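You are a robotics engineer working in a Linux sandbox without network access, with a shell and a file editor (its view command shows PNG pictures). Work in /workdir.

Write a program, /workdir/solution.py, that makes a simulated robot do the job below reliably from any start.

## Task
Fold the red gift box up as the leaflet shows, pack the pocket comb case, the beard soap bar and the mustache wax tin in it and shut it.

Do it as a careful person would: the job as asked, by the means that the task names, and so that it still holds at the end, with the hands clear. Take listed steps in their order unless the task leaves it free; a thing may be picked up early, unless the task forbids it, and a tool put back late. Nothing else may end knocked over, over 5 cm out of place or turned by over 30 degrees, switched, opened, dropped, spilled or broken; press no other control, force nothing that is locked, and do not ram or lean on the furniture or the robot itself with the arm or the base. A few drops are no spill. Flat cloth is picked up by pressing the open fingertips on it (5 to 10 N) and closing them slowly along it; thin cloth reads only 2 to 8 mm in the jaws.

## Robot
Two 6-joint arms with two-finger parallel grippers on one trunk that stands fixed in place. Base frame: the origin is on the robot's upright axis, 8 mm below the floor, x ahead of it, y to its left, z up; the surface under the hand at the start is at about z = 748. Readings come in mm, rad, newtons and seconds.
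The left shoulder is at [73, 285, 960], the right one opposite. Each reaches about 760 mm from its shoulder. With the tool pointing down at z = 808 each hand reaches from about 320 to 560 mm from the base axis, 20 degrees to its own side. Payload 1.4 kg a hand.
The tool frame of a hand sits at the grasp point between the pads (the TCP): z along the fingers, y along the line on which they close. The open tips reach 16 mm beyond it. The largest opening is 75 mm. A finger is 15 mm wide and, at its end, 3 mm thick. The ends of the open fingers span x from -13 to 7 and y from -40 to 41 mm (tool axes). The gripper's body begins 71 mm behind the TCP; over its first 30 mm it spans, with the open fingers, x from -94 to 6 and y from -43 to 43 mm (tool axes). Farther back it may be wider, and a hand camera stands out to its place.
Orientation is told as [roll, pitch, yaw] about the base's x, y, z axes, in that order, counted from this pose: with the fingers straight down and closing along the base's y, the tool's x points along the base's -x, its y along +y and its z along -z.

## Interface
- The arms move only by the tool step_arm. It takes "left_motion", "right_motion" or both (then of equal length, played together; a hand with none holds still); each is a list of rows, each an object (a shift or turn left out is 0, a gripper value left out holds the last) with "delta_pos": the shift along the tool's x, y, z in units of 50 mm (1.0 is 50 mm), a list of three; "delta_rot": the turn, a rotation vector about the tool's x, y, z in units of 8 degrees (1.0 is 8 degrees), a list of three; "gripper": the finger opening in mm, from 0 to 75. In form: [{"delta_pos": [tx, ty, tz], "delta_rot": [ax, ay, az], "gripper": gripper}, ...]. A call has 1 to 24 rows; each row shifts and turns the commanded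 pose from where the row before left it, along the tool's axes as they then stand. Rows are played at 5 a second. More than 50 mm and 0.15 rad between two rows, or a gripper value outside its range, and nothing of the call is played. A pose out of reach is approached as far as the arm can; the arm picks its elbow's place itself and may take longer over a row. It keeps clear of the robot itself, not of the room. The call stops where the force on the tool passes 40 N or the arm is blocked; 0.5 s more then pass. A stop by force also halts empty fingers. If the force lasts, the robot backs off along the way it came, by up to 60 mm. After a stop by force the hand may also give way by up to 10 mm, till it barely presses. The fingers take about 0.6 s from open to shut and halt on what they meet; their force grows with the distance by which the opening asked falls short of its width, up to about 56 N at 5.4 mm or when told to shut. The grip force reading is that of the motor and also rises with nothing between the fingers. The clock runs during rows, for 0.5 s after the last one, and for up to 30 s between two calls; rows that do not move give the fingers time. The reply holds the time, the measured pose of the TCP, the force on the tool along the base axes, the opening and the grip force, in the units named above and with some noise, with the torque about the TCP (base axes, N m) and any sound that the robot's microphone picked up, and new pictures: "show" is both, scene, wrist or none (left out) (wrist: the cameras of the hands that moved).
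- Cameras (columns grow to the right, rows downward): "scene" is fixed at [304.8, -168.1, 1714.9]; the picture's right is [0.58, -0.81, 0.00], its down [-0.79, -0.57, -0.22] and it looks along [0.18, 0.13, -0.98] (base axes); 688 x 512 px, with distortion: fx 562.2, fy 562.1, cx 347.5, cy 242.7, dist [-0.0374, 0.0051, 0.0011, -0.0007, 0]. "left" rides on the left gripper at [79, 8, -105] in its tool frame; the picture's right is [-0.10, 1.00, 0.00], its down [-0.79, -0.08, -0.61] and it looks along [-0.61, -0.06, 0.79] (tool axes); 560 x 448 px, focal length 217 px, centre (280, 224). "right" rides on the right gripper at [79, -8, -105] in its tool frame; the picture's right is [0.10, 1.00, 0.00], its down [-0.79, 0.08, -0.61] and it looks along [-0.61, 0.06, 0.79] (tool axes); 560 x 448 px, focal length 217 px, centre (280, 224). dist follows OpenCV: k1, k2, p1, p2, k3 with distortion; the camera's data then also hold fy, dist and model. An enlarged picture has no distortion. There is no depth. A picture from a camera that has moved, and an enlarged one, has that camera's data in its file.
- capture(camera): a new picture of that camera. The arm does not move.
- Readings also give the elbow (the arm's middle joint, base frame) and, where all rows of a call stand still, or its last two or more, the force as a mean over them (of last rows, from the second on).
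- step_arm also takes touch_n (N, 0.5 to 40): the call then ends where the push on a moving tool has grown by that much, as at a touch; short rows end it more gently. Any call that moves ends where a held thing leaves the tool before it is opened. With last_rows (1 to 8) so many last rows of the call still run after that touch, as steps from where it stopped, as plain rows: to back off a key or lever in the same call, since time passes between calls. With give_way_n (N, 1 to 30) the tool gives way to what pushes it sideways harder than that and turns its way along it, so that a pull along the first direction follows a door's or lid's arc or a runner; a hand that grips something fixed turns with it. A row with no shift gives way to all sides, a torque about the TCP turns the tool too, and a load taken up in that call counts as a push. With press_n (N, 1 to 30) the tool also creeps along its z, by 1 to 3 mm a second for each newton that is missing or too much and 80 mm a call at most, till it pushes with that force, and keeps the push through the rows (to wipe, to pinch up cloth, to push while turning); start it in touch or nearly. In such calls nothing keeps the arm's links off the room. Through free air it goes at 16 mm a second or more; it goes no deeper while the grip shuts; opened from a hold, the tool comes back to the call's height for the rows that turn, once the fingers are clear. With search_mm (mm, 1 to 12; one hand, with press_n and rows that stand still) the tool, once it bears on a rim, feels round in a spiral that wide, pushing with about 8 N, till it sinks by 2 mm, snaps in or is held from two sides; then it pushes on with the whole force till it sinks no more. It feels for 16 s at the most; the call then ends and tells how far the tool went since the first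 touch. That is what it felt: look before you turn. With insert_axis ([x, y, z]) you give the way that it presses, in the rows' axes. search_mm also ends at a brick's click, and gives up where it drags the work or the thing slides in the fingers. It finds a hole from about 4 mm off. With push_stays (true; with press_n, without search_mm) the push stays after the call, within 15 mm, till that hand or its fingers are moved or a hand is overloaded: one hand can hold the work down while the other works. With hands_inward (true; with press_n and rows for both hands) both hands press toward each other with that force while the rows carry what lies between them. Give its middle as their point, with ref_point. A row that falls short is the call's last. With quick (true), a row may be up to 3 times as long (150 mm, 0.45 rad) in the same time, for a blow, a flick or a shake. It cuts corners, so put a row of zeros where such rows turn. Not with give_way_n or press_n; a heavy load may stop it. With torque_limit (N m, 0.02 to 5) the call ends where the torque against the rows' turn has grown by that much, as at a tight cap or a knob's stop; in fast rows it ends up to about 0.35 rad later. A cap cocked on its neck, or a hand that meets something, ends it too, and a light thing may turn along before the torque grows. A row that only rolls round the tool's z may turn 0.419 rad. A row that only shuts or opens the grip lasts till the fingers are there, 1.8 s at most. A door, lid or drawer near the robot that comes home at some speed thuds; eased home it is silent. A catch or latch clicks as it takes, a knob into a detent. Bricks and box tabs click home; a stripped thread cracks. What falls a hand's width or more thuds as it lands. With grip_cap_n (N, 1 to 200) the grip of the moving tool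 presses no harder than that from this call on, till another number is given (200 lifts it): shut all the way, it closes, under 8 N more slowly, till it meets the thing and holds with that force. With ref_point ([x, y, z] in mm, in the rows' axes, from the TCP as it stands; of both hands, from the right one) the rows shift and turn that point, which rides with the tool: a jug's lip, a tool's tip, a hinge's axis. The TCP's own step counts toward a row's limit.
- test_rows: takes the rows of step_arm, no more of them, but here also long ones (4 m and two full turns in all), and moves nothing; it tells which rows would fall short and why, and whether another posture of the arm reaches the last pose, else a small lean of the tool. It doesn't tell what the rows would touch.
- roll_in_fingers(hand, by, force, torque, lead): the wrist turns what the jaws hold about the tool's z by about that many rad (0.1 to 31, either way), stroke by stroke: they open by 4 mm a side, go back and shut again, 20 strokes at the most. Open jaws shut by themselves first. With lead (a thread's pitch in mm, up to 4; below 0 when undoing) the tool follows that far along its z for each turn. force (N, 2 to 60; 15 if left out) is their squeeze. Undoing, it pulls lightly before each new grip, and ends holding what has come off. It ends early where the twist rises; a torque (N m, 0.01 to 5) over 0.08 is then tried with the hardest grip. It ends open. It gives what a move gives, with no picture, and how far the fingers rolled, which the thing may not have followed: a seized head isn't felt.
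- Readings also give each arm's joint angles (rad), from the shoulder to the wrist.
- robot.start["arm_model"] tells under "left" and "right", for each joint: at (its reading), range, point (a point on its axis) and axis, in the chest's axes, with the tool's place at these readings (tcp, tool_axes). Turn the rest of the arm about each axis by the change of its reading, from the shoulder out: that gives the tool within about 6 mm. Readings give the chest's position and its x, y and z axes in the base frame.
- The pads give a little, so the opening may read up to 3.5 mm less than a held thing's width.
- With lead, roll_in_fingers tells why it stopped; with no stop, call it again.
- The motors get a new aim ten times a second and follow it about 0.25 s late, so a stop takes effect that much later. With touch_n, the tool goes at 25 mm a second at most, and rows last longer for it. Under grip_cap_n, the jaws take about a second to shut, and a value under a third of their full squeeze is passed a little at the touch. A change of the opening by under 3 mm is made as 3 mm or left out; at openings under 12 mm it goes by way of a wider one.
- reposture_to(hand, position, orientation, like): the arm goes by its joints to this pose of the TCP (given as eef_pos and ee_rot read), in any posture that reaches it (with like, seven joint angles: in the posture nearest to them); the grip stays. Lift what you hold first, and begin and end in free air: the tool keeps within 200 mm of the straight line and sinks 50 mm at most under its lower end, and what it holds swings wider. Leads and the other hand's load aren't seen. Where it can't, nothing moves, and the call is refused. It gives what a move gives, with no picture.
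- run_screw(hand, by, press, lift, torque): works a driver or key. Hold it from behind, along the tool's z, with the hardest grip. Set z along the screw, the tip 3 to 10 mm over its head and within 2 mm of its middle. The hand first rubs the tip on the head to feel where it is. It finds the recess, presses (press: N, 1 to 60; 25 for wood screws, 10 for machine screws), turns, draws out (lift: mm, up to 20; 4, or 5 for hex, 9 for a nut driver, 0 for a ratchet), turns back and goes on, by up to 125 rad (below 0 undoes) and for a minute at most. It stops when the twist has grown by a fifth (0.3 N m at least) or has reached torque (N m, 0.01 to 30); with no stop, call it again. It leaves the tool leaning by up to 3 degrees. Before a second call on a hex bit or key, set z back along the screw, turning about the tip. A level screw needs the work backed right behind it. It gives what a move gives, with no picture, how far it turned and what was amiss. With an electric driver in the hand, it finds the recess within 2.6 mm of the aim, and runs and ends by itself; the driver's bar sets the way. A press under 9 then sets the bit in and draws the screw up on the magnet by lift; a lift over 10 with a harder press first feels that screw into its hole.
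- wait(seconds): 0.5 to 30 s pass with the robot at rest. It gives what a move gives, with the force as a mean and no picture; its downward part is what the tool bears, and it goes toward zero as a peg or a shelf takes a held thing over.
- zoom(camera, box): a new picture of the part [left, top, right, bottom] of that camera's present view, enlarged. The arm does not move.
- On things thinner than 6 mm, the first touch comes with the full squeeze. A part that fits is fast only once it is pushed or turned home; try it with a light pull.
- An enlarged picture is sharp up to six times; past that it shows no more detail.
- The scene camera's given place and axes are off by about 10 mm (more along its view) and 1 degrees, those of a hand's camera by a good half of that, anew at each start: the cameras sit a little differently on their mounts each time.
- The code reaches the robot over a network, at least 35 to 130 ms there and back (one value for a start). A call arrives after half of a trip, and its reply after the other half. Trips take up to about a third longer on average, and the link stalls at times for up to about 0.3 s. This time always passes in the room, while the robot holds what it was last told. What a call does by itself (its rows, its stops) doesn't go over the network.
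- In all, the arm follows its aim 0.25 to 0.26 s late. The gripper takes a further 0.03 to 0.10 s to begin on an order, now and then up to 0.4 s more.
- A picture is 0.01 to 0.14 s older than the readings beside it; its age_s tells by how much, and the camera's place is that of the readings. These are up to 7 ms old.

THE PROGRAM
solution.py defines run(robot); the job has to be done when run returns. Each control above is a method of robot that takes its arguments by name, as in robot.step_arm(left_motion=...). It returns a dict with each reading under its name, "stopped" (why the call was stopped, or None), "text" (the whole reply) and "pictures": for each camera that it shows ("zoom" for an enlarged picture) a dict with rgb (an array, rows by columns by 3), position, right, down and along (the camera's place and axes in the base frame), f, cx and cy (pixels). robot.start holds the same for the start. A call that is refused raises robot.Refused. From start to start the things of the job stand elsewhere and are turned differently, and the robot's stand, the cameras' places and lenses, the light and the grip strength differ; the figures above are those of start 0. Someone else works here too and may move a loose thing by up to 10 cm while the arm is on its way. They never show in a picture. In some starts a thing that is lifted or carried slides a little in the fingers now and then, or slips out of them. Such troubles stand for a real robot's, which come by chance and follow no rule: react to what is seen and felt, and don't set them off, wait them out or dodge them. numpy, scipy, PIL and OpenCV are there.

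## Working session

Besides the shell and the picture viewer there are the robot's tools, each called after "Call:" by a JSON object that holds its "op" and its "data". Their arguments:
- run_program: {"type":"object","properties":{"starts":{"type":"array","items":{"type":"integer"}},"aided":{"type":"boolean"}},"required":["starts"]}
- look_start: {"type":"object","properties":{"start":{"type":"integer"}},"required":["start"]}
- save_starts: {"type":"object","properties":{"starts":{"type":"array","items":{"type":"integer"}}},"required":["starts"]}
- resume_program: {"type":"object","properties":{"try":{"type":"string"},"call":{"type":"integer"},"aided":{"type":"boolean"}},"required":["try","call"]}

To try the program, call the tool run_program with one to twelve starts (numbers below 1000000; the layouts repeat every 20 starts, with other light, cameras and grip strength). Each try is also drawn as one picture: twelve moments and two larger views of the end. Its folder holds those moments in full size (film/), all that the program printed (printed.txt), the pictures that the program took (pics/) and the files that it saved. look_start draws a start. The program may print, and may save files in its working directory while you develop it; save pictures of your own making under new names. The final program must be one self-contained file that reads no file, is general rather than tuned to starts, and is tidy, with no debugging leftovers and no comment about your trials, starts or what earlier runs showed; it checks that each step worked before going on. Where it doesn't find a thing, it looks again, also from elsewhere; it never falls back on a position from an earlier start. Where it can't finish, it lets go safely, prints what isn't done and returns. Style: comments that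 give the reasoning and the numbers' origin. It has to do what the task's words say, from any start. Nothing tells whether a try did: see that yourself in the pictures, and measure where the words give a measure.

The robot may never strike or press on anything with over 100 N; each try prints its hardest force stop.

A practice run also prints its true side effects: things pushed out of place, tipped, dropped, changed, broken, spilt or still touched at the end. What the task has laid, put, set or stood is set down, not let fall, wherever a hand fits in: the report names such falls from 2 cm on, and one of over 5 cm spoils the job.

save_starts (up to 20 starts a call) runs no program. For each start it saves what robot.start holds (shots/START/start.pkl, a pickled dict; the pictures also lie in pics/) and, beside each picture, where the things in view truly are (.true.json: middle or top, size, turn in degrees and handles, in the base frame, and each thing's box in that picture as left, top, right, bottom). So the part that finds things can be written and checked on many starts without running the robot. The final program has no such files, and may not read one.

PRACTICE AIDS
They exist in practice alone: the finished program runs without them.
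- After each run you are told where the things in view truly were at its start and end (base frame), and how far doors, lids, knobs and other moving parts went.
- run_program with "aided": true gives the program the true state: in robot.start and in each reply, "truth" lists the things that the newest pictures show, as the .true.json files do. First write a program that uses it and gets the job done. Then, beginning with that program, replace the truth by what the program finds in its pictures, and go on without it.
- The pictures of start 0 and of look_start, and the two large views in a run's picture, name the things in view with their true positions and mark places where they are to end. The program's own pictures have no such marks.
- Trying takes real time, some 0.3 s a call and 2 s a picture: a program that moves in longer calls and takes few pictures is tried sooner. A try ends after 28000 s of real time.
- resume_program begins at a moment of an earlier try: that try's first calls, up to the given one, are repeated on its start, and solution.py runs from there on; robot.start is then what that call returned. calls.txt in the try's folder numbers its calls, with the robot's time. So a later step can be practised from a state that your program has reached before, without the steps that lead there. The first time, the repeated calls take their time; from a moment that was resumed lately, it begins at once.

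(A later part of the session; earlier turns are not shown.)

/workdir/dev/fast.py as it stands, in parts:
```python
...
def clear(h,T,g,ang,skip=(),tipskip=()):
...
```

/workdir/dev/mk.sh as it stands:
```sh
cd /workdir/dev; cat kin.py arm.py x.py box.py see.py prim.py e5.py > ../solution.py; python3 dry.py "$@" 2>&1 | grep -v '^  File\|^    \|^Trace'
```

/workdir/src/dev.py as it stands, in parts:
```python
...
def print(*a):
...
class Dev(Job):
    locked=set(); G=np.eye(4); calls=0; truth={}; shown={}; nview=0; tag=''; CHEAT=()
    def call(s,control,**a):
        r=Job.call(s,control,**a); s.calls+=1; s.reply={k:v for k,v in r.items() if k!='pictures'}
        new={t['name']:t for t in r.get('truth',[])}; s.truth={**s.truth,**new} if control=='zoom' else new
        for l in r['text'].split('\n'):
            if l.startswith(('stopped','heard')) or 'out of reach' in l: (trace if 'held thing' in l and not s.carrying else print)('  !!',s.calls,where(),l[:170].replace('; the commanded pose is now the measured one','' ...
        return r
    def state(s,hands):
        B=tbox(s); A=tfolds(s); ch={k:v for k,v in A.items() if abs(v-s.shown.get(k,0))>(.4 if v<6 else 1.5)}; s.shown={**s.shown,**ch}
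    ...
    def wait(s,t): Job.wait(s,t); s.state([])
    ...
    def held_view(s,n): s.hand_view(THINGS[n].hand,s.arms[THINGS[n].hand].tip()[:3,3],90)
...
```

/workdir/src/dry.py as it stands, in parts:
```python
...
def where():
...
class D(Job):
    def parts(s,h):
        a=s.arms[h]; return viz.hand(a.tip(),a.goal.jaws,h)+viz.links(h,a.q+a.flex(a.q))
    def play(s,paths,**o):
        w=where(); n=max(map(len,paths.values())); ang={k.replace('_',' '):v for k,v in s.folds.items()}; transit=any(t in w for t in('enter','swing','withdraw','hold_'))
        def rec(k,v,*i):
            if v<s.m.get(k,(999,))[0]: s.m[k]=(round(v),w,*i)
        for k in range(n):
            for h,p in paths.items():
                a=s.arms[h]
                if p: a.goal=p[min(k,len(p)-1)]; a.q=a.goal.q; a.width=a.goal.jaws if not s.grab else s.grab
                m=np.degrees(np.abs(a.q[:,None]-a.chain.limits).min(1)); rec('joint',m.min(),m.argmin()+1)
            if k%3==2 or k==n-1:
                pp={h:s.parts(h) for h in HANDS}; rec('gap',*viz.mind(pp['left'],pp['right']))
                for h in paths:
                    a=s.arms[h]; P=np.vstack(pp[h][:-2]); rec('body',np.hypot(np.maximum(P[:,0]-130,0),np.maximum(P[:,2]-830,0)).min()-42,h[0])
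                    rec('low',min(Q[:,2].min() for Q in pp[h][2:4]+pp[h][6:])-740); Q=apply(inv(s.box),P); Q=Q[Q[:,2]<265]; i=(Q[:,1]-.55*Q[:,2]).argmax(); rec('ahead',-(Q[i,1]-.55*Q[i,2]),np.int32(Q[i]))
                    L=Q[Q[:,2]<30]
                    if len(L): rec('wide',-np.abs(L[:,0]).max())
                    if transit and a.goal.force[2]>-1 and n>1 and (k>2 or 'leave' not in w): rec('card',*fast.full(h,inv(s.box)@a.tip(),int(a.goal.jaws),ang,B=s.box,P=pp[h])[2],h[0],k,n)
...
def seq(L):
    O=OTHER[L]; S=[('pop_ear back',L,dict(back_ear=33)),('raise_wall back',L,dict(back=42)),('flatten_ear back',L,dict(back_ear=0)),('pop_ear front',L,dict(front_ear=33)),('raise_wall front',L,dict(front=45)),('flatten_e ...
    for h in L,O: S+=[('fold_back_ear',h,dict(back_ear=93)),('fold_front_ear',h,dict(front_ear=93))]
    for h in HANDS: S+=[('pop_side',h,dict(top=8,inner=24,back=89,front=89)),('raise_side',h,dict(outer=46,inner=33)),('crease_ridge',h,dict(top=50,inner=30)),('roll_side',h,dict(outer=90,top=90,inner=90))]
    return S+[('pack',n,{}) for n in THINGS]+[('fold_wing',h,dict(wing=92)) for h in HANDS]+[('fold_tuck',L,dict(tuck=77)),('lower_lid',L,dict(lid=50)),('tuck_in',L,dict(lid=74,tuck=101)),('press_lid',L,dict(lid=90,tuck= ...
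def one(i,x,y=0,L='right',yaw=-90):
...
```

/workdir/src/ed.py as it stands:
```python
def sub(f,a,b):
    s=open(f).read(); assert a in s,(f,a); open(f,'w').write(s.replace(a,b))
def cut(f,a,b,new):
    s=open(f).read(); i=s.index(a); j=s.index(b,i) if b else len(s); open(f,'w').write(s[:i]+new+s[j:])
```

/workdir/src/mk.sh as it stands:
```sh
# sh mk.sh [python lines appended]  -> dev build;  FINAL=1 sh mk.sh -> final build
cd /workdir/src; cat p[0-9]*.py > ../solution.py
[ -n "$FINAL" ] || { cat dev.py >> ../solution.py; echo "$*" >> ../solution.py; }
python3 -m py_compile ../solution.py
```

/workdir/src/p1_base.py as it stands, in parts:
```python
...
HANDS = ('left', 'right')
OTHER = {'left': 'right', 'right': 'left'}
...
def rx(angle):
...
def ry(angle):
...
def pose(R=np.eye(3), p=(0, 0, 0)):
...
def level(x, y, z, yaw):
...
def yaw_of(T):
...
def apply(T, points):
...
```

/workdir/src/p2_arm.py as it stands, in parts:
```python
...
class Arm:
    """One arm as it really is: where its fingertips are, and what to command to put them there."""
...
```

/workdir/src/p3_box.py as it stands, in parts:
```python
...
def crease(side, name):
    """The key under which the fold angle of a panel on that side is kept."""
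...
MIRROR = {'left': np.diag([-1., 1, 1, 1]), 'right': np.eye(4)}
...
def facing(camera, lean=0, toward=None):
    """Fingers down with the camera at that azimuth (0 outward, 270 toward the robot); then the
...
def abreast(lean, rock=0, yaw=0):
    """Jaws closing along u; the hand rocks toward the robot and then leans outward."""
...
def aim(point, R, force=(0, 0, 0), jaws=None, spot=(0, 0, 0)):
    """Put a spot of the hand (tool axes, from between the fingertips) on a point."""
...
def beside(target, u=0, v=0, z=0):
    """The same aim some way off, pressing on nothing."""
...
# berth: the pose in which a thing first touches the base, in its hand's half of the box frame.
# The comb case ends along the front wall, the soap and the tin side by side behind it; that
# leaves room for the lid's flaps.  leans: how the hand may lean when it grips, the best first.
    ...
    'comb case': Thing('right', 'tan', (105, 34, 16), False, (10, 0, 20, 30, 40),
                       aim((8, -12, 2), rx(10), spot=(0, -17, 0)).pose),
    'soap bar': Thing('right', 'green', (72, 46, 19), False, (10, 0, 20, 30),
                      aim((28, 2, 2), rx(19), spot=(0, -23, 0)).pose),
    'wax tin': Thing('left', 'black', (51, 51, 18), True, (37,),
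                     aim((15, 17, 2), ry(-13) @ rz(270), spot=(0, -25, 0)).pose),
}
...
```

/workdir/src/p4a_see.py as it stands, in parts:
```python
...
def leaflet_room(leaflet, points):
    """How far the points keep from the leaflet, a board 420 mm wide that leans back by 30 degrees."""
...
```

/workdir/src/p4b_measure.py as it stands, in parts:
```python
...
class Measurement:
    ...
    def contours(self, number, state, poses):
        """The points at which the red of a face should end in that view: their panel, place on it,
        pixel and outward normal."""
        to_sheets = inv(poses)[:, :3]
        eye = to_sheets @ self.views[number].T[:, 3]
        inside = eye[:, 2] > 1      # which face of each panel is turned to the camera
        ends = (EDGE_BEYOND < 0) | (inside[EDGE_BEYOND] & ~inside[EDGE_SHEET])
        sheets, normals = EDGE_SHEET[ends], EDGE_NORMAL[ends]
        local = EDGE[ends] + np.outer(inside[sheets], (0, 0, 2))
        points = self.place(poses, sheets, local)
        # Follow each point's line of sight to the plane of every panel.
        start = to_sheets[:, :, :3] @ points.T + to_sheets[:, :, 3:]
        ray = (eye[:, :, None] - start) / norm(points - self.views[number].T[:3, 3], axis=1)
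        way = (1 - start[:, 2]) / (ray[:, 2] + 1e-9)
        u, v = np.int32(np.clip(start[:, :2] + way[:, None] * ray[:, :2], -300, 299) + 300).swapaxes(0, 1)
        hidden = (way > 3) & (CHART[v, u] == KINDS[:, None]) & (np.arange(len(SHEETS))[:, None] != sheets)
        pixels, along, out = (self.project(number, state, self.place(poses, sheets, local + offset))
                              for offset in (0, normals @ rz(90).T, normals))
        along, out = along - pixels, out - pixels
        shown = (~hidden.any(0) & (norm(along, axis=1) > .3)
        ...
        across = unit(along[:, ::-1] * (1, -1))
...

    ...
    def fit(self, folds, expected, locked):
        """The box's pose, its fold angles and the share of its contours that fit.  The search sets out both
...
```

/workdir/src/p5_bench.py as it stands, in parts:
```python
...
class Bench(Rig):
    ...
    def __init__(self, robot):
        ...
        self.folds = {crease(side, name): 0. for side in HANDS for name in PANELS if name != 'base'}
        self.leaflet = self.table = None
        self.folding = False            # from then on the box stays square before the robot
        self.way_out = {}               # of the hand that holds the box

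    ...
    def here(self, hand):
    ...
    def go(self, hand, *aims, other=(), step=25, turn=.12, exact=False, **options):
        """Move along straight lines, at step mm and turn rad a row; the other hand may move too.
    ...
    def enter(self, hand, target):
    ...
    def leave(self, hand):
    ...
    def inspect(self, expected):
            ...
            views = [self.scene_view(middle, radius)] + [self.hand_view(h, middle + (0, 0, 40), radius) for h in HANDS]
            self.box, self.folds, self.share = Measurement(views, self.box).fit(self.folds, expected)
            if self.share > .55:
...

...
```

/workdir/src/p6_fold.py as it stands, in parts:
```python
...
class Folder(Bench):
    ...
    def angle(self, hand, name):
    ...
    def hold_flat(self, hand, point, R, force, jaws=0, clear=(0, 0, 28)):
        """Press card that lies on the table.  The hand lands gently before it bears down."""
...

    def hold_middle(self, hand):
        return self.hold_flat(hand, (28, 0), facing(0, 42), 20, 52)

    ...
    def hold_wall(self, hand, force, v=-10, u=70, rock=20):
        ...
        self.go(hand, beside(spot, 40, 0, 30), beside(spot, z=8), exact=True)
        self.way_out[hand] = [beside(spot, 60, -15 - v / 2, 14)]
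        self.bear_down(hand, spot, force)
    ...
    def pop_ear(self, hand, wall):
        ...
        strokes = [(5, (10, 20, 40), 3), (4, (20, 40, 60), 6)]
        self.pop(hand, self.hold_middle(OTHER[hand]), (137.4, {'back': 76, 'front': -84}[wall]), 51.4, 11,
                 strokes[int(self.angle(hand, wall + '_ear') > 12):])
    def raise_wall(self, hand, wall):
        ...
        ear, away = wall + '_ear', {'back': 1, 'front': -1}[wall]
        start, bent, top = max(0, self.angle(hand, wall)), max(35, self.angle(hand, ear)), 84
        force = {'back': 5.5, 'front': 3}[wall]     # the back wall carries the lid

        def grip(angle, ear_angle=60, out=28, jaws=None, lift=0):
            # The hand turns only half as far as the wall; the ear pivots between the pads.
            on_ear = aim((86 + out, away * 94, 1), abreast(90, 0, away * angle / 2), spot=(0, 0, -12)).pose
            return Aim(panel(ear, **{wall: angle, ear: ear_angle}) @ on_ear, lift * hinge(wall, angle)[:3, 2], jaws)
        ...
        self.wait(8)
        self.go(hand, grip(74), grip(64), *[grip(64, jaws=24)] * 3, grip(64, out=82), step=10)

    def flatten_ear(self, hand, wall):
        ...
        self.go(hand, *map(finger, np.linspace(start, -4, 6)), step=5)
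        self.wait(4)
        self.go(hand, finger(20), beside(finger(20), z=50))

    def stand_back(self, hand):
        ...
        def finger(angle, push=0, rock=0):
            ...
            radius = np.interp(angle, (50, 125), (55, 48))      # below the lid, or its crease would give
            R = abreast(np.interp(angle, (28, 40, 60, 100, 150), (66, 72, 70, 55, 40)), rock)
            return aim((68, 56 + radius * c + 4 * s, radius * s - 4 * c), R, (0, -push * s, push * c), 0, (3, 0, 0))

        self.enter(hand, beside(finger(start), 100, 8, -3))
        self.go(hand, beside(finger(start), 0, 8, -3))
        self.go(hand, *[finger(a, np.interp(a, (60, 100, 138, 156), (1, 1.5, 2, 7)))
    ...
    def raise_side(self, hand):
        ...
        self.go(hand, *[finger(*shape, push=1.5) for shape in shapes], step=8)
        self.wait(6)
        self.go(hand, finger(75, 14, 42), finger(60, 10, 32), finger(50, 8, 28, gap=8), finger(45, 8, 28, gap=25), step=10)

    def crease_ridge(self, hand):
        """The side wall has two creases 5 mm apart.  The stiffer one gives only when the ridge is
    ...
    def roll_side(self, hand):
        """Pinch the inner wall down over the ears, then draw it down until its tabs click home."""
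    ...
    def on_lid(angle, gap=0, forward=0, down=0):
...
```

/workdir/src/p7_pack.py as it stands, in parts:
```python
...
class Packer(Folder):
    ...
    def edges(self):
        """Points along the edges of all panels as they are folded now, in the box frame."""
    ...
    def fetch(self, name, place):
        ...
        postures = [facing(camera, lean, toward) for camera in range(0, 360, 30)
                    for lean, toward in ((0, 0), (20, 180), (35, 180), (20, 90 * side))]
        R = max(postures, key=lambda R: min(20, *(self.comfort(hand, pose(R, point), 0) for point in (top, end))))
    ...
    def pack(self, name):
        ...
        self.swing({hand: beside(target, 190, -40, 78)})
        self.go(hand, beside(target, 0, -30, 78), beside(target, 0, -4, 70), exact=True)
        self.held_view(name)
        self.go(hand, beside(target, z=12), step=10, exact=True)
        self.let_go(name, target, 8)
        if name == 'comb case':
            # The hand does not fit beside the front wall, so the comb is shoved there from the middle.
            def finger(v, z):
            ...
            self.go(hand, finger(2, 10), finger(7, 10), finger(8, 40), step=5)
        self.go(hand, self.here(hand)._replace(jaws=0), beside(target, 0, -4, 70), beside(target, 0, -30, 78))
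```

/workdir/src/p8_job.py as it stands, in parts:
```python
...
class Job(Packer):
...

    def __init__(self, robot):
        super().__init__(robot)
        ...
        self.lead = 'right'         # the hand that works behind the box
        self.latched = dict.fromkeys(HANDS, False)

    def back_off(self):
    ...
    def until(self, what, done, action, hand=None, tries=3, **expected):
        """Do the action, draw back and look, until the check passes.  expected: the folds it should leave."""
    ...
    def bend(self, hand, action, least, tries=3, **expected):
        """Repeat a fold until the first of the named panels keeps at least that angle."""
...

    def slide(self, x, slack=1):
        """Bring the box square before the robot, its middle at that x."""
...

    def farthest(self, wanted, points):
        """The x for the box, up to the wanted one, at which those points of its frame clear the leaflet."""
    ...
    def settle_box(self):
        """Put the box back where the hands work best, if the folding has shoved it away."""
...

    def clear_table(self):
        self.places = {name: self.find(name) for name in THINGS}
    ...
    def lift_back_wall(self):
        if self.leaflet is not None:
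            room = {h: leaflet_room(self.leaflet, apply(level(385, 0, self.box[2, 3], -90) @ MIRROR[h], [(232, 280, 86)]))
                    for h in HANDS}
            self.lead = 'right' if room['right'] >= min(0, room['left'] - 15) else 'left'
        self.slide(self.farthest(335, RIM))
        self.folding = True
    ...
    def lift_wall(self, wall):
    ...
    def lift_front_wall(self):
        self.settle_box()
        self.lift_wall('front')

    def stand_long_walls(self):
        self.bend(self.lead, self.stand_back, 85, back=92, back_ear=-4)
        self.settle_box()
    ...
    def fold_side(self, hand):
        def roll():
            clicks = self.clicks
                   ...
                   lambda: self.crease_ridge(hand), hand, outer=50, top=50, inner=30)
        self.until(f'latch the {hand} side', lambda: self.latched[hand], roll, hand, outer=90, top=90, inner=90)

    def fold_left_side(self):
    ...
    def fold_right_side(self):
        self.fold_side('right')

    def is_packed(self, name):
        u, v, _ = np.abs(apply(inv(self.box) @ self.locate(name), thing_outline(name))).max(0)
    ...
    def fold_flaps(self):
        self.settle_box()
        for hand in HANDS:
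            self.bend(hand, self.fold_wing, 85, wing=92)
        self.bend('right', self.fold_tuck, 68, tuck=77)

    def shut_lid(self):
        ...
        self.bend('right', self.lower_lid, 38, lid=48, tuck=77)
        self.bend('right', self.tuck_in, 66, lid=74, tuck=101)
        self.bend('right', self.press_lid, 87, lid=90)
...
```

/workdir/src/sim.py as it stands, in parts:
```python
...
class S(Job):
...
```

```bash
cd /workdir/src && cp -r /workdir/src /workdir/bak2 && cat > /tmp/e.py <<'EOF'
from ed import *
sub('p5_bench.py',"        self.leaflet = self.table = None\n","        self.locked = set()             # the creases that cannot move any more\n        self.leaflet = self.table = None\n")
sub('p5_bench.py',"fit(self.folds, expected)","fit(self.folds, expected, self.locked)")
sub('p4b_measure.py',"(way > 3)","(way > 1.5)")
sub('p6_fold.py',"self.way_out[hand] = [beside(spot, 60, -15 - v / 2, 14)]","self.way_out[hand] = [beside(spot, z=10), beside(spot, 60, -15 - v / 2, 24)]")
sub('p6_fold.py',"""        self.wait(4)
        self.leave(OTHER[hand])     # from here on the push is downward and holds the box itself
        self.go(hand, *[self.on_lid(a, down=1) for a in (65, 75, 83)], step=8)""","""        self.wait(6)
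        self.go(hand, self.on_lid(40), self.on_lid(30), step=8)
        self.leave(OTHER[hand])     # it is in the wing's way; from here on the push is downward and holds the box
        self.go(hand, *[self.on_lid(a, down=1) for a in (42, 54, 65, 75, 83)], step=8)""")
cut('p3_box.py',"# The comb case ends along","Thing = ","""# The comb case ends along the back wall, the soap and the tin side by side before it; that
# leaves room for the lid's flaps.  leans: how the hand may lean when it grips, the best first.

""")
sub('p3_box.py',"aim((8, -12, 2), rx(10)","aim((0, -12, 2), rx(10)")
sub('p3_box.py',"aim((28, 2, 2), rx(19), spot=(0, -23, 0))","aim((29, -34, 2), rx(0), spot=(0, -23, 0))")
sub('p3_box.py',"True, (37,),","True, (27,),")
sub('p3_box.py',"aim((15, 17, 2), ry(-13)","aim((15, -9, 2), ry(-13)")
cut('p7_pack.py',"            # The hand does not fit beside","        self.go(hand, self.here(hand)._replace(jaws=0)","""            # The open hand does not fit beside the back wall, so the comb is shoved there, which squares it too.
            def finger(v, z):
                return aim((0, v, z), rx(np.interp(v, (-24, 20), (3, 14))) @ facing(0, 15), jaws=0)

            self.go(hand, *[finger(-10, 32)] * 4, finger(-24, 30), finger(-24, 10), step=8, exact=True)
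            self.go(hand, finger(19, 10), finger(12, 10), finger(10, 40), step=5)
""")
EOF
PYTHONPATH=. python3 /tmp/e.py; export OMP_NUM_THREADS=1; python3 t.py "[(20,385,()),(21,385,()),(22,385,())]"; sed -n 1,30p ../dev/viz.py | cut -c1-260
```

```text
   pick:22<pack:3 {'table': (4, 'r')}
   shut:5<pick:23<pack:3 {'table': (4, 'r')}
   shut:5<pick:23<pack:3 {'table': (4, 'r')}
20 pack c x385 ahead00 wide0 body0  the comb case is not in the jaws['pack:', 'pick:']
   pick:22<pack:3 {'table': (4, 'r')}
   shut:5<pick:23<pack:3 {'table': (4, 'r')}
   shut:5<pick:23<pack:3 {'table': (4, 'r')}
21 pack s x385 ahead00 wide0 body0  the soap bar is not in the jaws['pack:', 'pick:']
   pick:22<pack:3 {'table': (4, 'l')}
   shut:5<pick:23<pack:3 {'table': (3, 'l')}
   shut:5<pick:23<pack:3 {'table': (3, 'l')}
22 pack w x385 ahead00 wide0 body0  the wax tin is not in the jaws['pack:', 'pick:']
import sys,pickle,cv2
sys.path.insert(0,'/workdir/dev')
from kin import *
from scipy.spatial import ConvexHull
for f in ('arm','x','box'): exec(open(f'/workdir/dev/{f}.py').read())
del print
ST=pickle.load(open('/workdir/shots/2/start.pkl','rb'))
ARM={h:Arm(h,ST) for h in HANDS}
SEC=[(0,-7,7,0,3),(30,-33,7,1.2,10),(57,-57,7,2.5,21),(73,-90,7,3,29),(87,-93,7,3,29)]
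def cyl(a,b,r):
    d=unit(b-a);e=unit(np.cross(d,[.3,.5,.81]));f=np.cross(d,e)
    return np.array([p+r*(e*np.cos(t)+f*np.sin(t)) for p in (a,b) for t in np.arange(10)*np.pi/5])
def bx(lo,hi): return np.array([[x,y,z] for x in (lo[0],hi[0]) for y in (lo[1],hi[1]) for z in (lo[2],hi[2])],float)
def hand(T,g,h):
    H=[]
    for s in (1,-1):
        for A in zip(SEC,SEC[1:]): H.append(np.array([[x,s*(g/2+y),-d] for d,x0,x1,y0,y1 in A for x in (x0,x1) for y in (y0,y1)],float))
    s=1 if h=='left' else -1
    H+=[bx((-93,-43,-108),(7,43,-87)),cyl(np.array([-43,0,-102.]),np.array([-43,0,-160.]),29),bx((-20,s*8-5,-132),(80,s*8+5,-122)),bx((75,s*9-12,-143),(102,s*9+12,-115))]
    return [app(T,p) for p in H]
def links(h,q):
    T,J,P=ARM[h].ch.fk(q,True);A=J[3:].T; w=app(T,[-44,0,-167.]); d=unit(P[4]-w)
    return [cyl(w-d*32,w+d*85,31),cyl(P[3]-A[3]*38,P[3]+A[3]*38,33),cyl(P[3],w+d*45,28),cyl(P[2],P[3],30),cyl(P[1],P[2],35)]
def panels(B,ang):
    F=fold(ang); return {n:app(B@F[n],[(u,v,z) for u,v in PANELS[n][3] for z in (0,2)]) for n in PANELS}
def dist(A,Bp):
    x=A[0]-Bp[0]
    for _ in range(60):
        s=A[np.argmin(A@x)]-Bp[np.argmax(Bp@x)]; d=x-s; gap=x@d
        if gap<1e-2*np.linalg.norm(x)*10 or x@x<.25: break
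```

```bash
cd /workdir/src && sed -i 's/a.width=a.goal.jaws$/a.width=max(a.goal.jaws,s.grab if s.carrying or "shut" in w else 0)/' t.py && sed -i 's/return viz.hand(a.tip(),a.goal.jaws,h)/return viz.hand(a.tip(),a.width,h)/' dry.py && export OMP_NUM_THREADS=1; python3 t.py "[(20,385,()),(21,385,()),(22,385,())]"
```

```text
   pick:22<pack:3 {'table': (4, 'r')}
   shut:5<pick:23<pack:3 {'table': (4, 'r')}
   shut:5<pick:23<pack:3 {'table': (4, 'r')}
   let_go:4<pack:11 {'base': (4, 'r', 0, 5)}
   let_go:6<pack:11 {'base': (3, 'r', 0, 0)}
   pack:17 {'base': (7, 'r', 0, 9)}
   pack:18 {'base': (6, 'r', 0, 7), 'tuck': (5, 'r', 12, 8)}
20 pack c x385 ahead00 wide0 body0  
   pick:22<pack:3 {'table': (4, 'r')}
   shut:5<pick:23<pack:3 {'table': (4, 'r')}
   shut:5<pick:23<pack:3 {'table': (4, 'r')}
   pack:10 {'tuck': (-4, 'r', 12, 2)}
   let_go:4<pack:11 {'table': (6, 'r'), 'front': (4, 'r', 1, 5), 'lid': (7, 'r', 12, 5), 'tuck': (5, 'r', 12, 0), 'base': (5, 'r', 0, 5)}
   let_go:6<pack:11 {'table': (6, 'r'), 'base': (5, 'r', 0, 0), 'front': (4, 'r', 1, 0), 'lid': (7, 'r', 12, 0), 'tuck': (5, 'r', 12, 0)}
   let_go:7<pack:11 {'tuck': (5, 'r', 12, 0)}
   pack:19 {'tuck': (5, 'r', 12, 0)}
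21 pack s x385 ahead00 wide0 body0  
   pick:22<pack:3 {'table': (4, 'l')}
   shut:5<pick:23<pack:3 {'table': (4, 'l')}
   shut:5<pick:23<pack:3 {'table': (4, 'l')}
   let_go:4<pack:11 {'table': (5, 'l'), 'base': (4, 'l', 4, 5)}
   let_go:6<pack:11 {'table': (4, 'l'), 'base': (-41, 'l', 4, 0)}
22 pack w x385 ahead00 wide0 body0  
```

```bash
cd /workdir/src && cat > /tmp/e.py <<'EOF'
from ed import *
sub('p7_pack.py',"""        self.go(hand, beside(target, 0, -30, 78), beside(target, 0, -4, 70), exact=True)
        self.held_view(name)
        self.go(hand, beside(target, z=12), step=10, exact=True)""","""        # The way in slants, so that the wrist cannot come down on the lid's edge.
        way_in = [beside(target, 0, -30, 78), beside(target, 0, -14, 70), beside(target, z=45)]
        self.go(hand, *way_in[:2], exact=True)
        self.held_view(name)
        self.go(hand, way_in[2], beside(target, z=24), step=10, exact=True)
        self.go(hand, beside(target, z=10), step=5)""")
sub('p7_pack.py',"self.here(hand)._replace(jaws=0), beside(target, 0, -4, 70), beside(target, 0, -30, 78))","self.here(hand)._replace(jaws=0), *way_in[::-1])")
sub('p8_job.py',"""        self.until(f'latch the {hand} side', lambda: self.latched[hand], roll, hand, outer=90, top=90, inner=90)
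""","""        self.until(f'latch the {hand} side', lambda: self.clicks >= clicks + 2, lambda: self.roll_side(hand),
                   hand, outer=90, top=90, inner=90)
        self.lock(hand, 'outer', 'top', 'inner', 'front_ear', 'back_ear')
""")
cut('p8_job.py',"        def roll():","        self.settle_box()\n        self.until(f'lift","        clicks = self.clicks        # each side has two tabs\n")
sub('p8_job.py',"        self.latched = dict.fromkeys(HANDS, False)\n","")
sub('p8_job.py',"        self.fold_side('right')\n","        self.fold_side('right')\n        self.lock(None, 'front', 'back')\n")
sub('p8_job.py',"    def slide(self","""    def lock(self, hand, *names):
        \"\"\"These creases stay square from now on, and are no longer measured.\"\"\"
        self.locked |= {crease(hand, name) for name in names}
        self.folds.update(dict.fromkeys(self.locked, 90.))

    def slide(self""")
sub('p8_job.py',"""        self.bend('right', self.tuck_in,""","""        for hand in HANDS:
            self.lock(hand, 'wing')
        self.bend('right', self.tuck_in,""")
sub('dev.py',"locked=set(); G=","G=")
EOF
PYTHONPATH=. python3 /tmp/e.py; export OMP_NUM_THREADS=1; python3 dry.py "[(i,335 if i<3 else 385) for i in range(29)]" | cut -c1-230; time python3 sim.py "range(20)" 0 stand_long_walls | cut -c1-260
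```

```text
0 pop_ear back r x335 ahead107[ 74 160  97] wide181 body108  
1 raise_wall back r x335 ahead162[282 223 112] wide181 body38  
2 flatten_ear back r x335 ahead66[128  73  13] wide204 body91  
3 pop_ear front r x385 ahead30[-33  28  -1] wide181 body13  
4 raise_wall front r x385 ahead117[181 172 102] wide181 body17  
5 flatten_ear front r x385 ahead38[-183   37   -1] wide204 body100  
6 stand_back r x385 ahead208[334 229  38] wide284 body113 joint(2, 'swing:1<enter:1<stand_back:11', (4)) 
7 stand_front r x385 ahead38[-183   37   -1] wide204 body31  
8 fold_back_ear r x385 ahead163[244 178  28] wide251 body69  
9 fold_front_ear r x385 ahead38[-183   37   -1] wide291 body47  
10 fold_back_ear l x385 ahead143[-259  158   28] wide260 body69  
11 fold_front_ear l x385 ahead38[183  37  -1] wide300 body64  
12 pop_side l x385 ahead-3[41 -2  0] wide222 body41 card(4, 'hold_flat:5<hold_base:1<pop_side:2', '12:tuck', 'r', 6, 7) 
13 raise_side l x385 ahead0[-285    7   13] wide295 body46  
14 crease_ridge l x385 ahead42[-171   69   50] wide204 body81  
15 roll_side l x385 ahead38[183  37  -1] wide204 body44 card(-5, 'hold_wall:5<roll_side:31', '1:left inner', 'l', 12, 13) 
16 pop_side r x385 ahead-3[-41  -2   0] wide222 body41  
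17 raise_side r x385 ahead0[285   7  13] wide295 body46  
18 crease_ridge r x385 ahead42[171  69  50] wide0 body58 card(5, 'hold_wall:5<hold_any_side:2<crease_ridge:3', '0:left inner', 'l', 2, 3) 
19 roll_side r x385 ahead18[-191   47   54] wide128 body44 card(-5, 'hold_wall:5<roll_side:31', '5:right inner', 'r', 12, 13) 
20 pack c x385 ahead42[442  92  92] wide416 body96  
21 pack s x385 ahead47[439  97  92] wide419 body96  
22 pack w x385 ahead37[-408   42    9] wide420 body42  
23 fold_wing l x385 ahead27[-272   97  128] wide0 body122  
24 fold_wing r x385 ahead27[272  97 128] wide0 body122  
25 fold_tuck r x385 ahead0[-218   51   92] wide0 body38 card(5, 'hold_wall:5<fold_tuck:3', '0:left inner', 'l', 2, 3) 
26 lower_lid r x385 ahead15[ 61 123 198] wide0 body30 joint(4, 'swing:1<enter:1<lower_lid:4', (4)) card(5, 'hold_wall:5<lower_lid:3', '0:left inner', 'l', 2, 3) 
27 tuck_in r x385 ahead87[ 38 187 182] wide14 body75  
28 press_lid r x385 ahead-62[  1 -28  60] wide0 body122  
0 r PcfetchPcPw.D.D.. 
1 r Pw.D.D.. 
2 r Pc.D.D.. 
3 r PcPwPsfetchPs.DDDDD.D.. leaf5@stand_back/stand_back:12
4 r PwPcPs.D.D.. 
5 r PwPcPs.D.D.. 
6 r Pc.DD.D.. 
7 r PsPcPw.D.D.. 
8 r PwCARD-LEAF.D.D.. 
9 r PcPs.DD.D.. 
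10 r PsPc.D.D.. 
11 l PsPcPw.DD.D.. 
12 r PwPcPs.D.D.. 
13 l PsPc.D.D.. 
14 l PsPw.DD.D.. 
15 r PsPwfetchPwPc.DDD.D.. 
16 r PsPw.DD.D.. 
17 r Pc.D.D.. body-2@raise_wall/enter:2
18 r PwPcPs.D.D.. 
19 r PsPw.DD.D.. 
real	0m43.317s
user	1m21.761s
sys	0m0.124s
```

```bash
cd /workdir/src && cat > /tmp/p.py <<'EOF'
import dry; from dry import *
best={}
def play(s,paths,**o):
    for k in range(max(map(len,paths.values()))):
        for h,p in paths.items():
            a=s.arms[h]
            if p: a.goal=p[min(k,len(p)-1)]; a.q=a.goal.q; a.width=a.goal.jaws
            for q in apply(inv(s.box),np.vstack(s.parts(h)[:-2])):
                if q[2]<265 and q[1]-.55*q[2]>100: b=int(q[0]//50); best[b]=max(best.get(b,(0,)),(round(q[1]-.55*q[2]),*map(int,q)))
D.play=play
for i,x in (0,335),(1,335),(4,385),(6,385),(8,385),(10,385):
    best.clear(); one(i,x); print(i,[best[k] for k in sorted(best)])
EOF
PYTHONPATH=. OMP_NUM_THREADS=1 python3 /tmp/p.py
```

```text
Traceback (most recent call last):
  File "/tmp/p.py", line 1, in <module>
    import dry; from dry import *
    ^^^^^^^^^^
  File "/workdir/src/dry.py", line 2, in <module>
    import sys,os; sys.path.insert(0,'/workdir/dev'); import viz,fast,glob,numpy as np
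                                                      ^^^^^^^^^^^^^^^^^^^^^^^^^^^^^^^^
  File "/workdir/dev/viz.py", line 1, in <module>
    import sys,pickle,cv2
ModuleNotFoundError: No module named 'cv2'
```

```bash
cd /workdir/src && cp /tmp/p.py x.py && OMP_NUM_THREADS=1 python3 x.py
```

```text
0 [(107, 99, 159, 94), (107, 102, 159, 94), (106, 184, 153, 86)]
1 [(102, 95, 172, 127), (149, 148, 183, 63), (161, 187, 186, 46), (162, 215, 183, 40), (162, 282, 223, 112), (153, 313, 223, 126), (129, 352, 207, 142)]
4 [(108, 148, 173, 118), (117, 181, 172, 102), (102, 223, 178, 139)]
6 [(127, 99, 143, 30), (186, 146, 200, 25), (194, 189, 203, 17), (199, 247, 241, 77), (206, 295, 240, 62), (208, 334, 229, 38), (207, 353, 227, 36), (162, 402, 201, 71)]
8 [(112, 144, 124, 23), (159, 194, 177, 32), (163, 244, 178, 28), (157, 298, 212, 100), (154, 304, 212, 105), (117, 356, 202, 154)]
10 [(115, -351, 186, 130), (134, -318, 189, 102), (143, -259, 158, 28), (143, -229, 158, 28), (130, -195, 159, 53)]
```

```bash
cd /workdir/src && cat > e.py <<'EOF'
from ed import *
cut('p8_job.py',"    def farthest(","    def clear_table","""    def farthest(self, wanted, points, hand='right'):
        \"\"\"The x for the box, up to the wanted one, at which those points on that hand's side clear the leaflet.\"\"\"
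        while leaflet_room(self.leaflet, apply(level(wanted, 0, self.box[2, 3], -90) @ MIRROR[hand], points)) < 12:
            wanted -= 2
        return wanted

    def settle_box(self):
        \"\"\"Put the box back where the hands work best, if the folding has shoved it away.\"\"\"
        self.slide(self.farthest(390, np.vstack([self.edges(), self.BEHIND]), self.lead), slack=1.8)

""")
cut('p8_job.py',"        if self.leaflet is not None:\n            room","        self.slide(self.farthest(335","""        self.lead = max('right', 'left', key=lambda hand: self.farthest(390, self.BEHIND, hand))
""")
sub('p8_job.py',"""    def __init__(self, robot):""","""    # The farthest that the hands get behind the box; the leading hand's side has u > 0.
    BEHIND = [(146, 200, 25), (295, 240, 62), (353, 227, 36), (-229, 158, 28)]

    def __init__(self, robot):""")
EOF
python3 e.py; export OMP_NUM_THREADS=1; for s in 1 2 3; do python3 sim.py "range(20)" $s stand_long_walls | grep -E '@|\[|FAIL' | cut -c1-300; done
```

```text
3 r PcPwPs[put_aside: right hand cannot reach [ 201. -205.  821.]]PsPsPsPsPsFAIL could not move the soap bar aside ['clear_table', 'until'] 
5 l PwPs.D.D.. leaf2@stand_back/stand_back:12
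13 l PsPc.D.D.[stand_back: left hand cannot reach [522. 158. 777.]]. 
2 r Pc.D.D.[stand_back: right hand cannot reach [ 516. -148.  768.]]D. 
3 r PcPwPsfetchPs.DDDDDD.D.. body3@raise_wall/raise_wall:18
5 l PwPcPs.D.D.. body-4@raise_wall/raise_wall:18
13 l PsPc.D.D.[stand_back: left hand cannot reach [518. 134. 777.]]. 
15 r Pw[put_aside: left hand cannot reach [166. 262. 811.]]PwPwPwPwPwFAIL could not move the wax tin aside ['clear_table', 'until'] 
0 r Pc[put_aside: right hand cannot reach [ 620. -294.  792.]]PcPcPcPcPcFAIL could not move the comb case aside ['clear_table', 'until'] 
5 l PwPcPs.D.D.. body0@raise_wall/raise_wall:18
```

```bash
cd /workdir/src && cat > x.py <<'EOF'
import dry; from dry import *
np.set_printoptions(suppress=True,precision=0,linewidth=200)
def play(s,paths,**o):
    for h,p in paths.items():
        a=s.arms[h]
        for k,g in enumerate(p):
            a.goal=g; a.q=g.q; a.width=g.jaws
            if h=='right' and 'stand' in dry.where() and (k%4==0 or k==len(p)-1): print(dry.where()[-14:],s.here(h).pose[:3,3],np.degrees(g.q))
D.play=play
print(np.degrees(D(R).arms['right'].chain.limits).T); print(one(6,400))
EOF
OMP_NUM_THREADS=1 python3 x.py; grep -B3 -A12 "stand_back:11" ../runs/106_start7/trace.txt | cut -c1-150 | head -24
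```

```text
[[-148.  -88.    2.  -88.    2. -118.]
 [ 173.  118.  175.   88.  178.  118.]]
<stand_back:11 [264. -72. 178.] [-17.   2. 121.  62.  38. -90.]
<stand_back:11 [257. -17. 178.] [-16.  22. 100.  69.  33. -72.]
<stand_back:11 [246.  32. 156.] [-14.  43.  80.  77.  28. -54.]
<stand_back:11 [230.  69. 117.] [-13.  63.  59.  85.  23. -37.]
<stand_back:11 [225.  75. 105.] [-12.  69.  54.  87.  21. -32.]
<stand_back:11 [211.  84.  86.] [-10.  71.  53.  82.  20. -28.]
<stand_back:11 [168. 110.  31.] [ -5.  81.  45.  67.  18. -15.]
stand_back:12 [143. 110.  31.] [-2. 77. 54. 54. 18. -6.]
stand_back:12 [ 68. 110.  31.] [ 7. 70. 69. 19. 19. 21.]
stand_back:13 [ 68. 102.  34.] [ 7. 68. 73. 17. 19. 21.]
stand_back:13 [68. 77. 50.] [ 8. 58. 83. 20. 26. 19.]
stand_back:13 [68. 48. 49.] [11. 50. 91. 23. 38. 19.]
stand_back:13 [68. 25. 34.] [15. 46. 97. 22. 48. 20.]
stand_back:13 [68. 17. 23.] [16. 46. 99. 21. 52. 21.]
stand_back:17 [68. 18. 26.] [16. 46. 98. 22. 51. 21.]
stand_back:17 [68. 42. 46.] [12. 53. 85. 33. 40. 14.]
stand_back:17 [82. 67. 51.] [ 8. 73. 51. 66. 29. -5.]
stand_back:17 [138.  67.  51.] [  2.  76.  45.  80.  31. -18.]
stand_back:17 [186.  58.  76.] [ -5.  59.  71.  63.  30. -15.]
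stand_back:17 [230.  45. 110.] [-13.  42.  94.  46.  29.  -9.]
6 stand_back r x400 ahead00 wide0 body0  
471 hold_flat:5 L[177.1  -2.5   9.7] g70 F[ 1  1 -1] 
472 bear_down:1 L[177.6  -1.3   5. ] g70 F[-1 -1  5] 
473 bear_down:4 L[179.1  -2.5   2.3] g70 F[-1 -1 17] 
475 stand_back:11 R[168.2 116.3  22.3] g0 F[ 0 -3  1] 
476 stand_back:12 R[ 68.9 116.2  16.8] g0 F[ 1  3 -2]  Lo=1.6 Rw=0.5
477 stand_back:13 R[69.2 26.  23.2] g0 F[-1  7  5] box[ 0.2 -3.7 -1.6] b=144 Lbe=-5.3 Lo=-0.0 l=0.1 Rbe=-4.7 Rt=1.2 Rw=-6
478 stand_back:15 box[ 0.3 -4.  -1.3] b=152 Lbe=-28 Rbe=-28
479 stand_back:17 R[228.4  46.3 108.6] g0 F[1 2 0] box[ 0.2 -4.  -1.3] b=90 Lbe=-12 Rbe=-3.7 Ri=1.3
480 withdraw:6 L[223.6  -8.1 105.5] g70 F[ 0 -1 -1] box[-0.1 -4.  -1.3]
484 stand_back r mv[ 0 -3 -1] b=91 Lbe=-12 Rbe=-3 Rw=-7
486 hold_flat:3 L[198.3  -8.5  32.9] g70 F[0 0 1] 
491 hold_flat:5 L[176.6  -1.7   8.8] g70 F[0 1 0] 
492 bear_down:1 L[178.3  -3.4   4.7] g70 F[-1 -1  6] 
493 bear_down:4 L[180.2  -5.7   1.3] g70 F[-1 -2 24] 
495 stand_front:11 R[  64.  -122.2   61.5] g0 F[ 1 -1  0] 
497 stand_front:12 R[  61.6 -109.9   23.7] g0 F[ 1 -2  0] 
```

```bash
cd /workdir/src && cat > e.py <<'EOF'
from ed import *
sub('p6_fold.py',"np.interp(angle, (28, 40, 60, 100, 150), (66, 72, 70, 55, 40))","np.interp(angle, (60, 100, 150), (66, 55, 40))")
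sub('p6_fold.py',"""        self.enter(hand, beside(finger(start), 100, 8, -3))
        self.go(hand, beside(finger(start), 0, 8, -3))""","""        self.enter(hand, aim((185, 100, 45), abreast(55, 8), jaws=0))
        self.go(hand, beside(finger(start), 80, 8, -3), beside(finger(start), 0, 8, -3))""")
sub('p6_fold.py',"""        start, bent, top = max(0, self.angle(hand, wall)), max(35, self.angle(hand, ear)), 84
        force = {'back': 5.5, 'front': 3}[wall]     # the back wall carries the lid""","""        start, bent = max(0, self.angle(hand, wall)), max(35, self.angle(hand, ear))
        top, force = {'back': (84, 5.5), 'front': (76, 3)}[wall]        # the back wall carries the lid""")
sub('p6_fold.py',"grip(74), grip(64), *[grip(64, jaws=24)] * 3, grip(64, out=82)","grip(top - 10), grip(top - 20), *[grip(top - 20, jaws=24)] * 3, grip(top - 20, out=82)")
sub('p8_job.py',"""        self.settle_box()
        self.lift_wall('front')""","""        self.slide(self.farthest(398, self.edges()))
        self.lift_wall('front')""")
sub('p8_job.py',"""        self.bend(self.lead, self.stand_back,""","""        self.settle_box()
        self.bend(self.lead, self.stand_back,""")
sub('p7_pack.py',"((0, 0), (20, 180), (35, 180), (20, 90 * side))]","((0, 0), (20, 0), (20, 180), (35, 180), (50, 180), (20, 90 * side), (35, 60 * side))]")
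EOF
python3 e.py; grep -E "raise_wall|flatten" ../runs/106_start7/o.txt; export OMP_NUM_THREADS=1; for s in 1 2 3; do python3 sim.py "range(20)" $s stand_long_walls | grep -E '@|\[|FAIL' | cut -c1-300; done
```

```text
247 raise_wall r b b=30 Rbe=38
268 raise_wall r b b=34 Rbe=38
288 flatten_ear r b Rbe=15
313 flatten_ear r b Rbe=13
333 flatten_ear r b Rbe=12
405 raise_wall r f f=43 Rfe=38
424 flatten_ear r f Rfe=14
445 flatten_ear r f Rfe=13
464 flatten_ear r f Rfe=12
5 l PwPs.D.D.. leaf1@stand_back/stand_back:12
13 l PsPc.D.D.[stand_back: left hand cannot reach [508.  59. 786.]]FAIL the left hand cannot reach [526.  96. 807.] ['stand_long_walls', 'bend', 'until'] 
3 r PcPwPsfetchPs.DDDDDD.D.. body3@raise_wall/raise_wall:18
5 l PwPcPs.D.D.. body-4@raise_wall/raise_wall:18 leaf4@stand_back/stand_back:12
15 r Pw[put_aside: left hand cannot reach [166. 262. 811.]]PwPwPwPwPwFAIL could not move the wax tin aside ['clear_table', 'until'] 
0 r Pc[put_aside: right hand cannot reach [ 620. -294.  792.]]PcPcPcPcPcFAIL could not move the comb case aside ['clear_table', 'until'] 
5 l PwPcPs.D.D.. body0@raise_wall/raise_wall:18 leaf6@stand_back/stand_back:12
```

```bash
cd /workdir/src && cat > x.py <<'EOF'
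import sim,dry; from sim import *
o=Arm.solve
def solve(a,T,near=None):
    w=dry.where()
    try: q=o(a,T,near)
    except Trouble: print('X',T[:3,3],np.degrees(near+a.offsets),np.degrees(a.offsets),np.degrees(a.chain.limits).T); raise SystemExit
    if 'stand_back' in w and a.hand=='left': print(T[:3,3],np.degrees(q+a.offsets))
    return q
f=S.stand_back
def sb(s,h): Arm.solve=solve; print(s.box[:3,3],yaw_of(s.box)); f(s,h)
S.stand_back=sb
print(sim.one(13,1,'stand_long_walls'))
EOF
OMP_NUM_THREADS=1 python3 x.py
```

```text
[405.  -0. 748.] -94.80392248595345
[500. 208. 838.] [-7. 56. 67. 59. 34. -9.]
[506. 197. 823.] [-6. 58. 66. 55. 34. -7.]
[513. 187. 808.] [-4. 61. 65. 52. 34. -5.]
[520. 176. 793.] [-3. 63. 63. 49. 34. -2.]
[524. 157. 785.] [-2. 73. 48. 60. 29. -6.]
[528. 138. 777.] [ -0.  93.  13.  81.  24. -10.]
[527. 118. 777.] [ 2. 98.  4. 83. 24. -7.]
[525.  98. 777.] [ 4. 98.  4. 81. 24. -4.]
[523.  78. 777.] [ 7. 98.  4. 78. 23. -1.]
[522.  58. 777.] [ 9. 98.  4. 76. 23.  3.]
[514.  59. 780.] [ 9. 98.  4. 79. 23. -0.]
X [508.  59. 786.] [ 9. 98.  4. 79. 23. -0.] [-1.  0.  1.  5.  1. -1.] [[-148.  -88.    2.  -88.    2. -118.]
 [ 173.  118.  175.   88.  178.  118.]]
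```

```bash
cd /workdir/src && cat > e.py <<'EOF'
from ed import *
sub('dry.py',"('stand_back',L,dict(back=93,back_ear=-20)),","")
sub('dry.py',"('pop_ear front',L,","('stand_back',L,dict(back=93,back_ear=-10)),('pop_ear front',L,")
sub('p6_fold.py',"""    def hold_middle(self, hand):
        return self.hold_flat(hand, (28, 0), facing(0, 42), 20, 52)""","""    def hold_middle(self, hand, wall):
        return self.hold_flat(hand, (28, {'back': 0, 'front': -10}[wall]), facing(0, 42), 20, 48)""")
sub('p6_fold.py',"self.hold_middle(OTHER[hand])","self.hold_middle(OTHER[hand], wall)")
EOF
python3 e.py; export OMP_NUM_THREADS=1; python3 t.py "[(4,390,('base','outer','inner','top')),(5,390,('base','outer','inner','top','front')),(6,390,('base','outer','inner','top'))]" | cut -c1-200;  python3 dry.py "[(3,335),(3,300),(5,390),(7,400),(8,405),(10,405)]"
```

```text
   enter:2<hold_flat:3<hold_middle:1 {'lid': (4, 'l', 3, 7), 'tuck': (4, 'l', 2, 5)}
   hold_flat:5<hold_middle:1<pop_ear:3 {'table': (5, 'l'), 'lid': (5, 'l', 3, 0), 'tuck': (3, 'l', 12, 1)}
   bear_down:1<hold_flat:6<hold_middle:1 {'table': (-2, 'l'), 'lid': (6, 'l', 3, 0), 'tuck': (4, 'l', 12, 0)}
   bear_down:4<hold_flat:6<hold_middle:1 {'table': (-2, 'l'), 'lid': (6, 'l', 3, 0), 'tuck': (4, 'l', 12, 0)}
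   pop:13<pop_ear:3 {'table': (5, 'r'), 'right front_ear': (6, 'r', 4, 2)}
   pop:15<pop_ear:3 {'table': (-2, 'l'), 'front': (4, 'r', 0, 7), 'right front_ear': (0, 'r', 4, 9), 'lid': (6, 'l', 3, 0), 'tuck': (4, 'l', 12, 0)}
   pop:18<pop_ear:3 {'table': (4, 'r'), 'right front_ear': (3, 'r', 4, 0)}
   pop:21<pop_ear:3 {'table': (-2, 'l'), 'lid': (6, 'l', 3, 0), 'tuck': (4, 'l', 12, 0)}
   pop:13<pop_ear:3 {'table': (5, 'r'), 'right front_ear': (6, 'r', 4, 1)}
   pop:15<pop_ear:3 {'table': (-2, 'l'), 'front': (4, 'r', 0, 7), 'right front_ear': (0, 'r', 4, 9), 'lid': (6, 'l', 3, 0), 'tuck': (4, 'l', 12, 0)}
   pop:18<pop_ear:3 {'right front_ear': (7, 'r', 4, 0)}
   pop:21<pop_ear:3 {'table': (-2, 'l'), 'lid': (6, 'l', 3, 0), 'tuck': (4, 'l', 12, 0)}
   withdraw:8 {'lid': (4, 'l', 2, 4), 'tuck': (-18, 'l', 3, 6), 'left wing': (6, 'l', 3, 6)}
   swing:1<withdraw:9 {'tuck': (7, 'l', 8, 0)}
4 pop_ear front r x390 ahead00 wide0 body0  
   enter:2<hold_flat:3<hold_middle:1 {'lid': (4, 'l', 3, 7), 'tuck': (4, 'l', 2, 5)}
   hold_flat:5<hold_middle:1<raise_wall:2 {'table': (5, 'l'), 'lid': (5, 'l', 3, 0), 'tuck': (3, 'l', 12, 1)}
   bear_down:1<hold_flat:6<hold_middle:1 {'table': (-2, 'l'), 'lid': (6, 'l', 3, 0), 'tuck': (4, 'l', 12, 0)}
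   bear_down:4<hold_flat:6<hold_middle:1 {'table': (-2, 'l'), 'lid': (6, 'l', 3, 0), 'tuck': (4, 'l', 12, 0)}
   raise_wall:16 {'right wing': (-6, 'r', 8, 6), 'right back_ear': (-1, 'r', 2, 9)}
   raise_wall:18 {'right back_ear': (0, 'r', 2, 0)}
   withdraw:8 {'lid': (4, 'l', 2, 4), 'tuck': (-18, 'l', 3, 6), 'left wing': (6, 'l', 3, 6)}
   swing:1<withdraw:9 {'tuck': (7, 'l', 8, 0)}
5 raise_wall front r x390 ahead00 wide0 body0  
   hold_flat:5<hold_side:2<flatten_ear:2 {'table': (6, 'l')}
   bear_down:1<hold_flat:6<hold_side:2 {'table': (-1, 'l')}
   bear_down:4<hold_flat:6<hold_side:2 {'table': (-1, 'l')}
   flatten_ear:12 {'right front_ear': (-22, 'r', 0, 5)}
   flatten_ear:14 {'right front_ear': (-22, 'r', 0, 0)}
6 flatten_ear front r x390 ahead00 wide0 body0  
3 stand_back r x335 ahead197[299 239  76] wide225 body78  
3 stand_back r x300 ahead197[299 239  77] wide225 body43  
5 raise_wall front r x390 ahead99[187 154 100] wide181 body22 card(-14, 'hold_flat:5<hold_middle:1<raise_wall:2', '12:tuck', 'l', 2, 3) 
7 stand_front r x400 ahead38[-183   37   -1] wide204 body46  
8 fold_back_ear r x405 ahead153[223 169  28] wide253 body81  
10 fold_back_ear l x405 ahead143[-259  158   28] wide260 body81  
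```

```bash
cd /workdir/src && cat > e.py <<'EOF'
from ed import *
sub('dry.py',"('stand_back',L,dict(back=93,back_ear=-10)),","")
sub('dry.py',"('stand_front',L,","('stand_back',L,dict(back=93,back_ear=-10)),('stand_front',L,")
sub('p6_fold.py',"""    def hold_middle(self, hand, wall):
        return self.hold_flat(hand, (28, {'back': 0, 'front': -10}[wall]), facing(0, 42), 20, 48)""","""    def hold_middle(self, hand):
        return self.hold_flat(hand, (28, 0), facing(0, 42), 20, 52)""")
sub('p6_fold.py',"self.hold_middle(OTHER[hand], wall)","self.hold_middle(OTHER[hand])")
sub('p6_fold.py',"grip(top - 20, out=82)","grip(top - 24, out=70)")
sub('p8_job.py',"        self.slide(self.farthest(398, self.edges()))\n","        self.slide(self.farthest(388, self.edges()))\n")
sub('p8_job.py',"self.slide(self.farthest(390, np.vstack([self.edges(), self.BEHIND]), self.lead), slack=1.8)","self.slide(self.farthest(385, np.vstack([self.edges(), self.BEHIND]), self.lead), slack=1.4)")
sub('p8_job.py',"self.farthest(390, self.BEHIND, hand)","self.farthest(385, self.BEHIND, hand)")
EOF
python3 e.py; export OMP_NUM_THREADS=1; for s in 0 1 2; do python3 sim.py "range(20)" $s | grep -E '@|\[|FAIL' | cut -c1-300; done
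```

```text
17 r Pc.D.D..D..D..D.D. body-4@raise_wall/enter:2
8 r PwCARD-LEAF.D.D.....fetch... wall-5@pack/swing:1
15 r Pw[put_aside: left hand cannot reach [166. 262. 811.]]PwPwPwPwPwFAIL could not move the wax tin aside ['clear_table', 'until'] 
```

```bash
cd /workdir/src && sed -i 's|abreast(90, 0, away \* angle / 2)|abreast(90, 0, away * angle / 2 + 6)|' p6_fold.py && OMP_NUM_THREADS=1 python3 dry.py "[(1,345),(1,295),(4,378)]" && sh mk.sh
```

```text
1 raise_wall back r x345 ahead184[277 235  94] wide181 body70  
1 raise_wall back r x295 ahead184[276 235  95] wide181 body20  
4 raise_wall front r x378 ahead117[188 168  94] wide194 body21  
```

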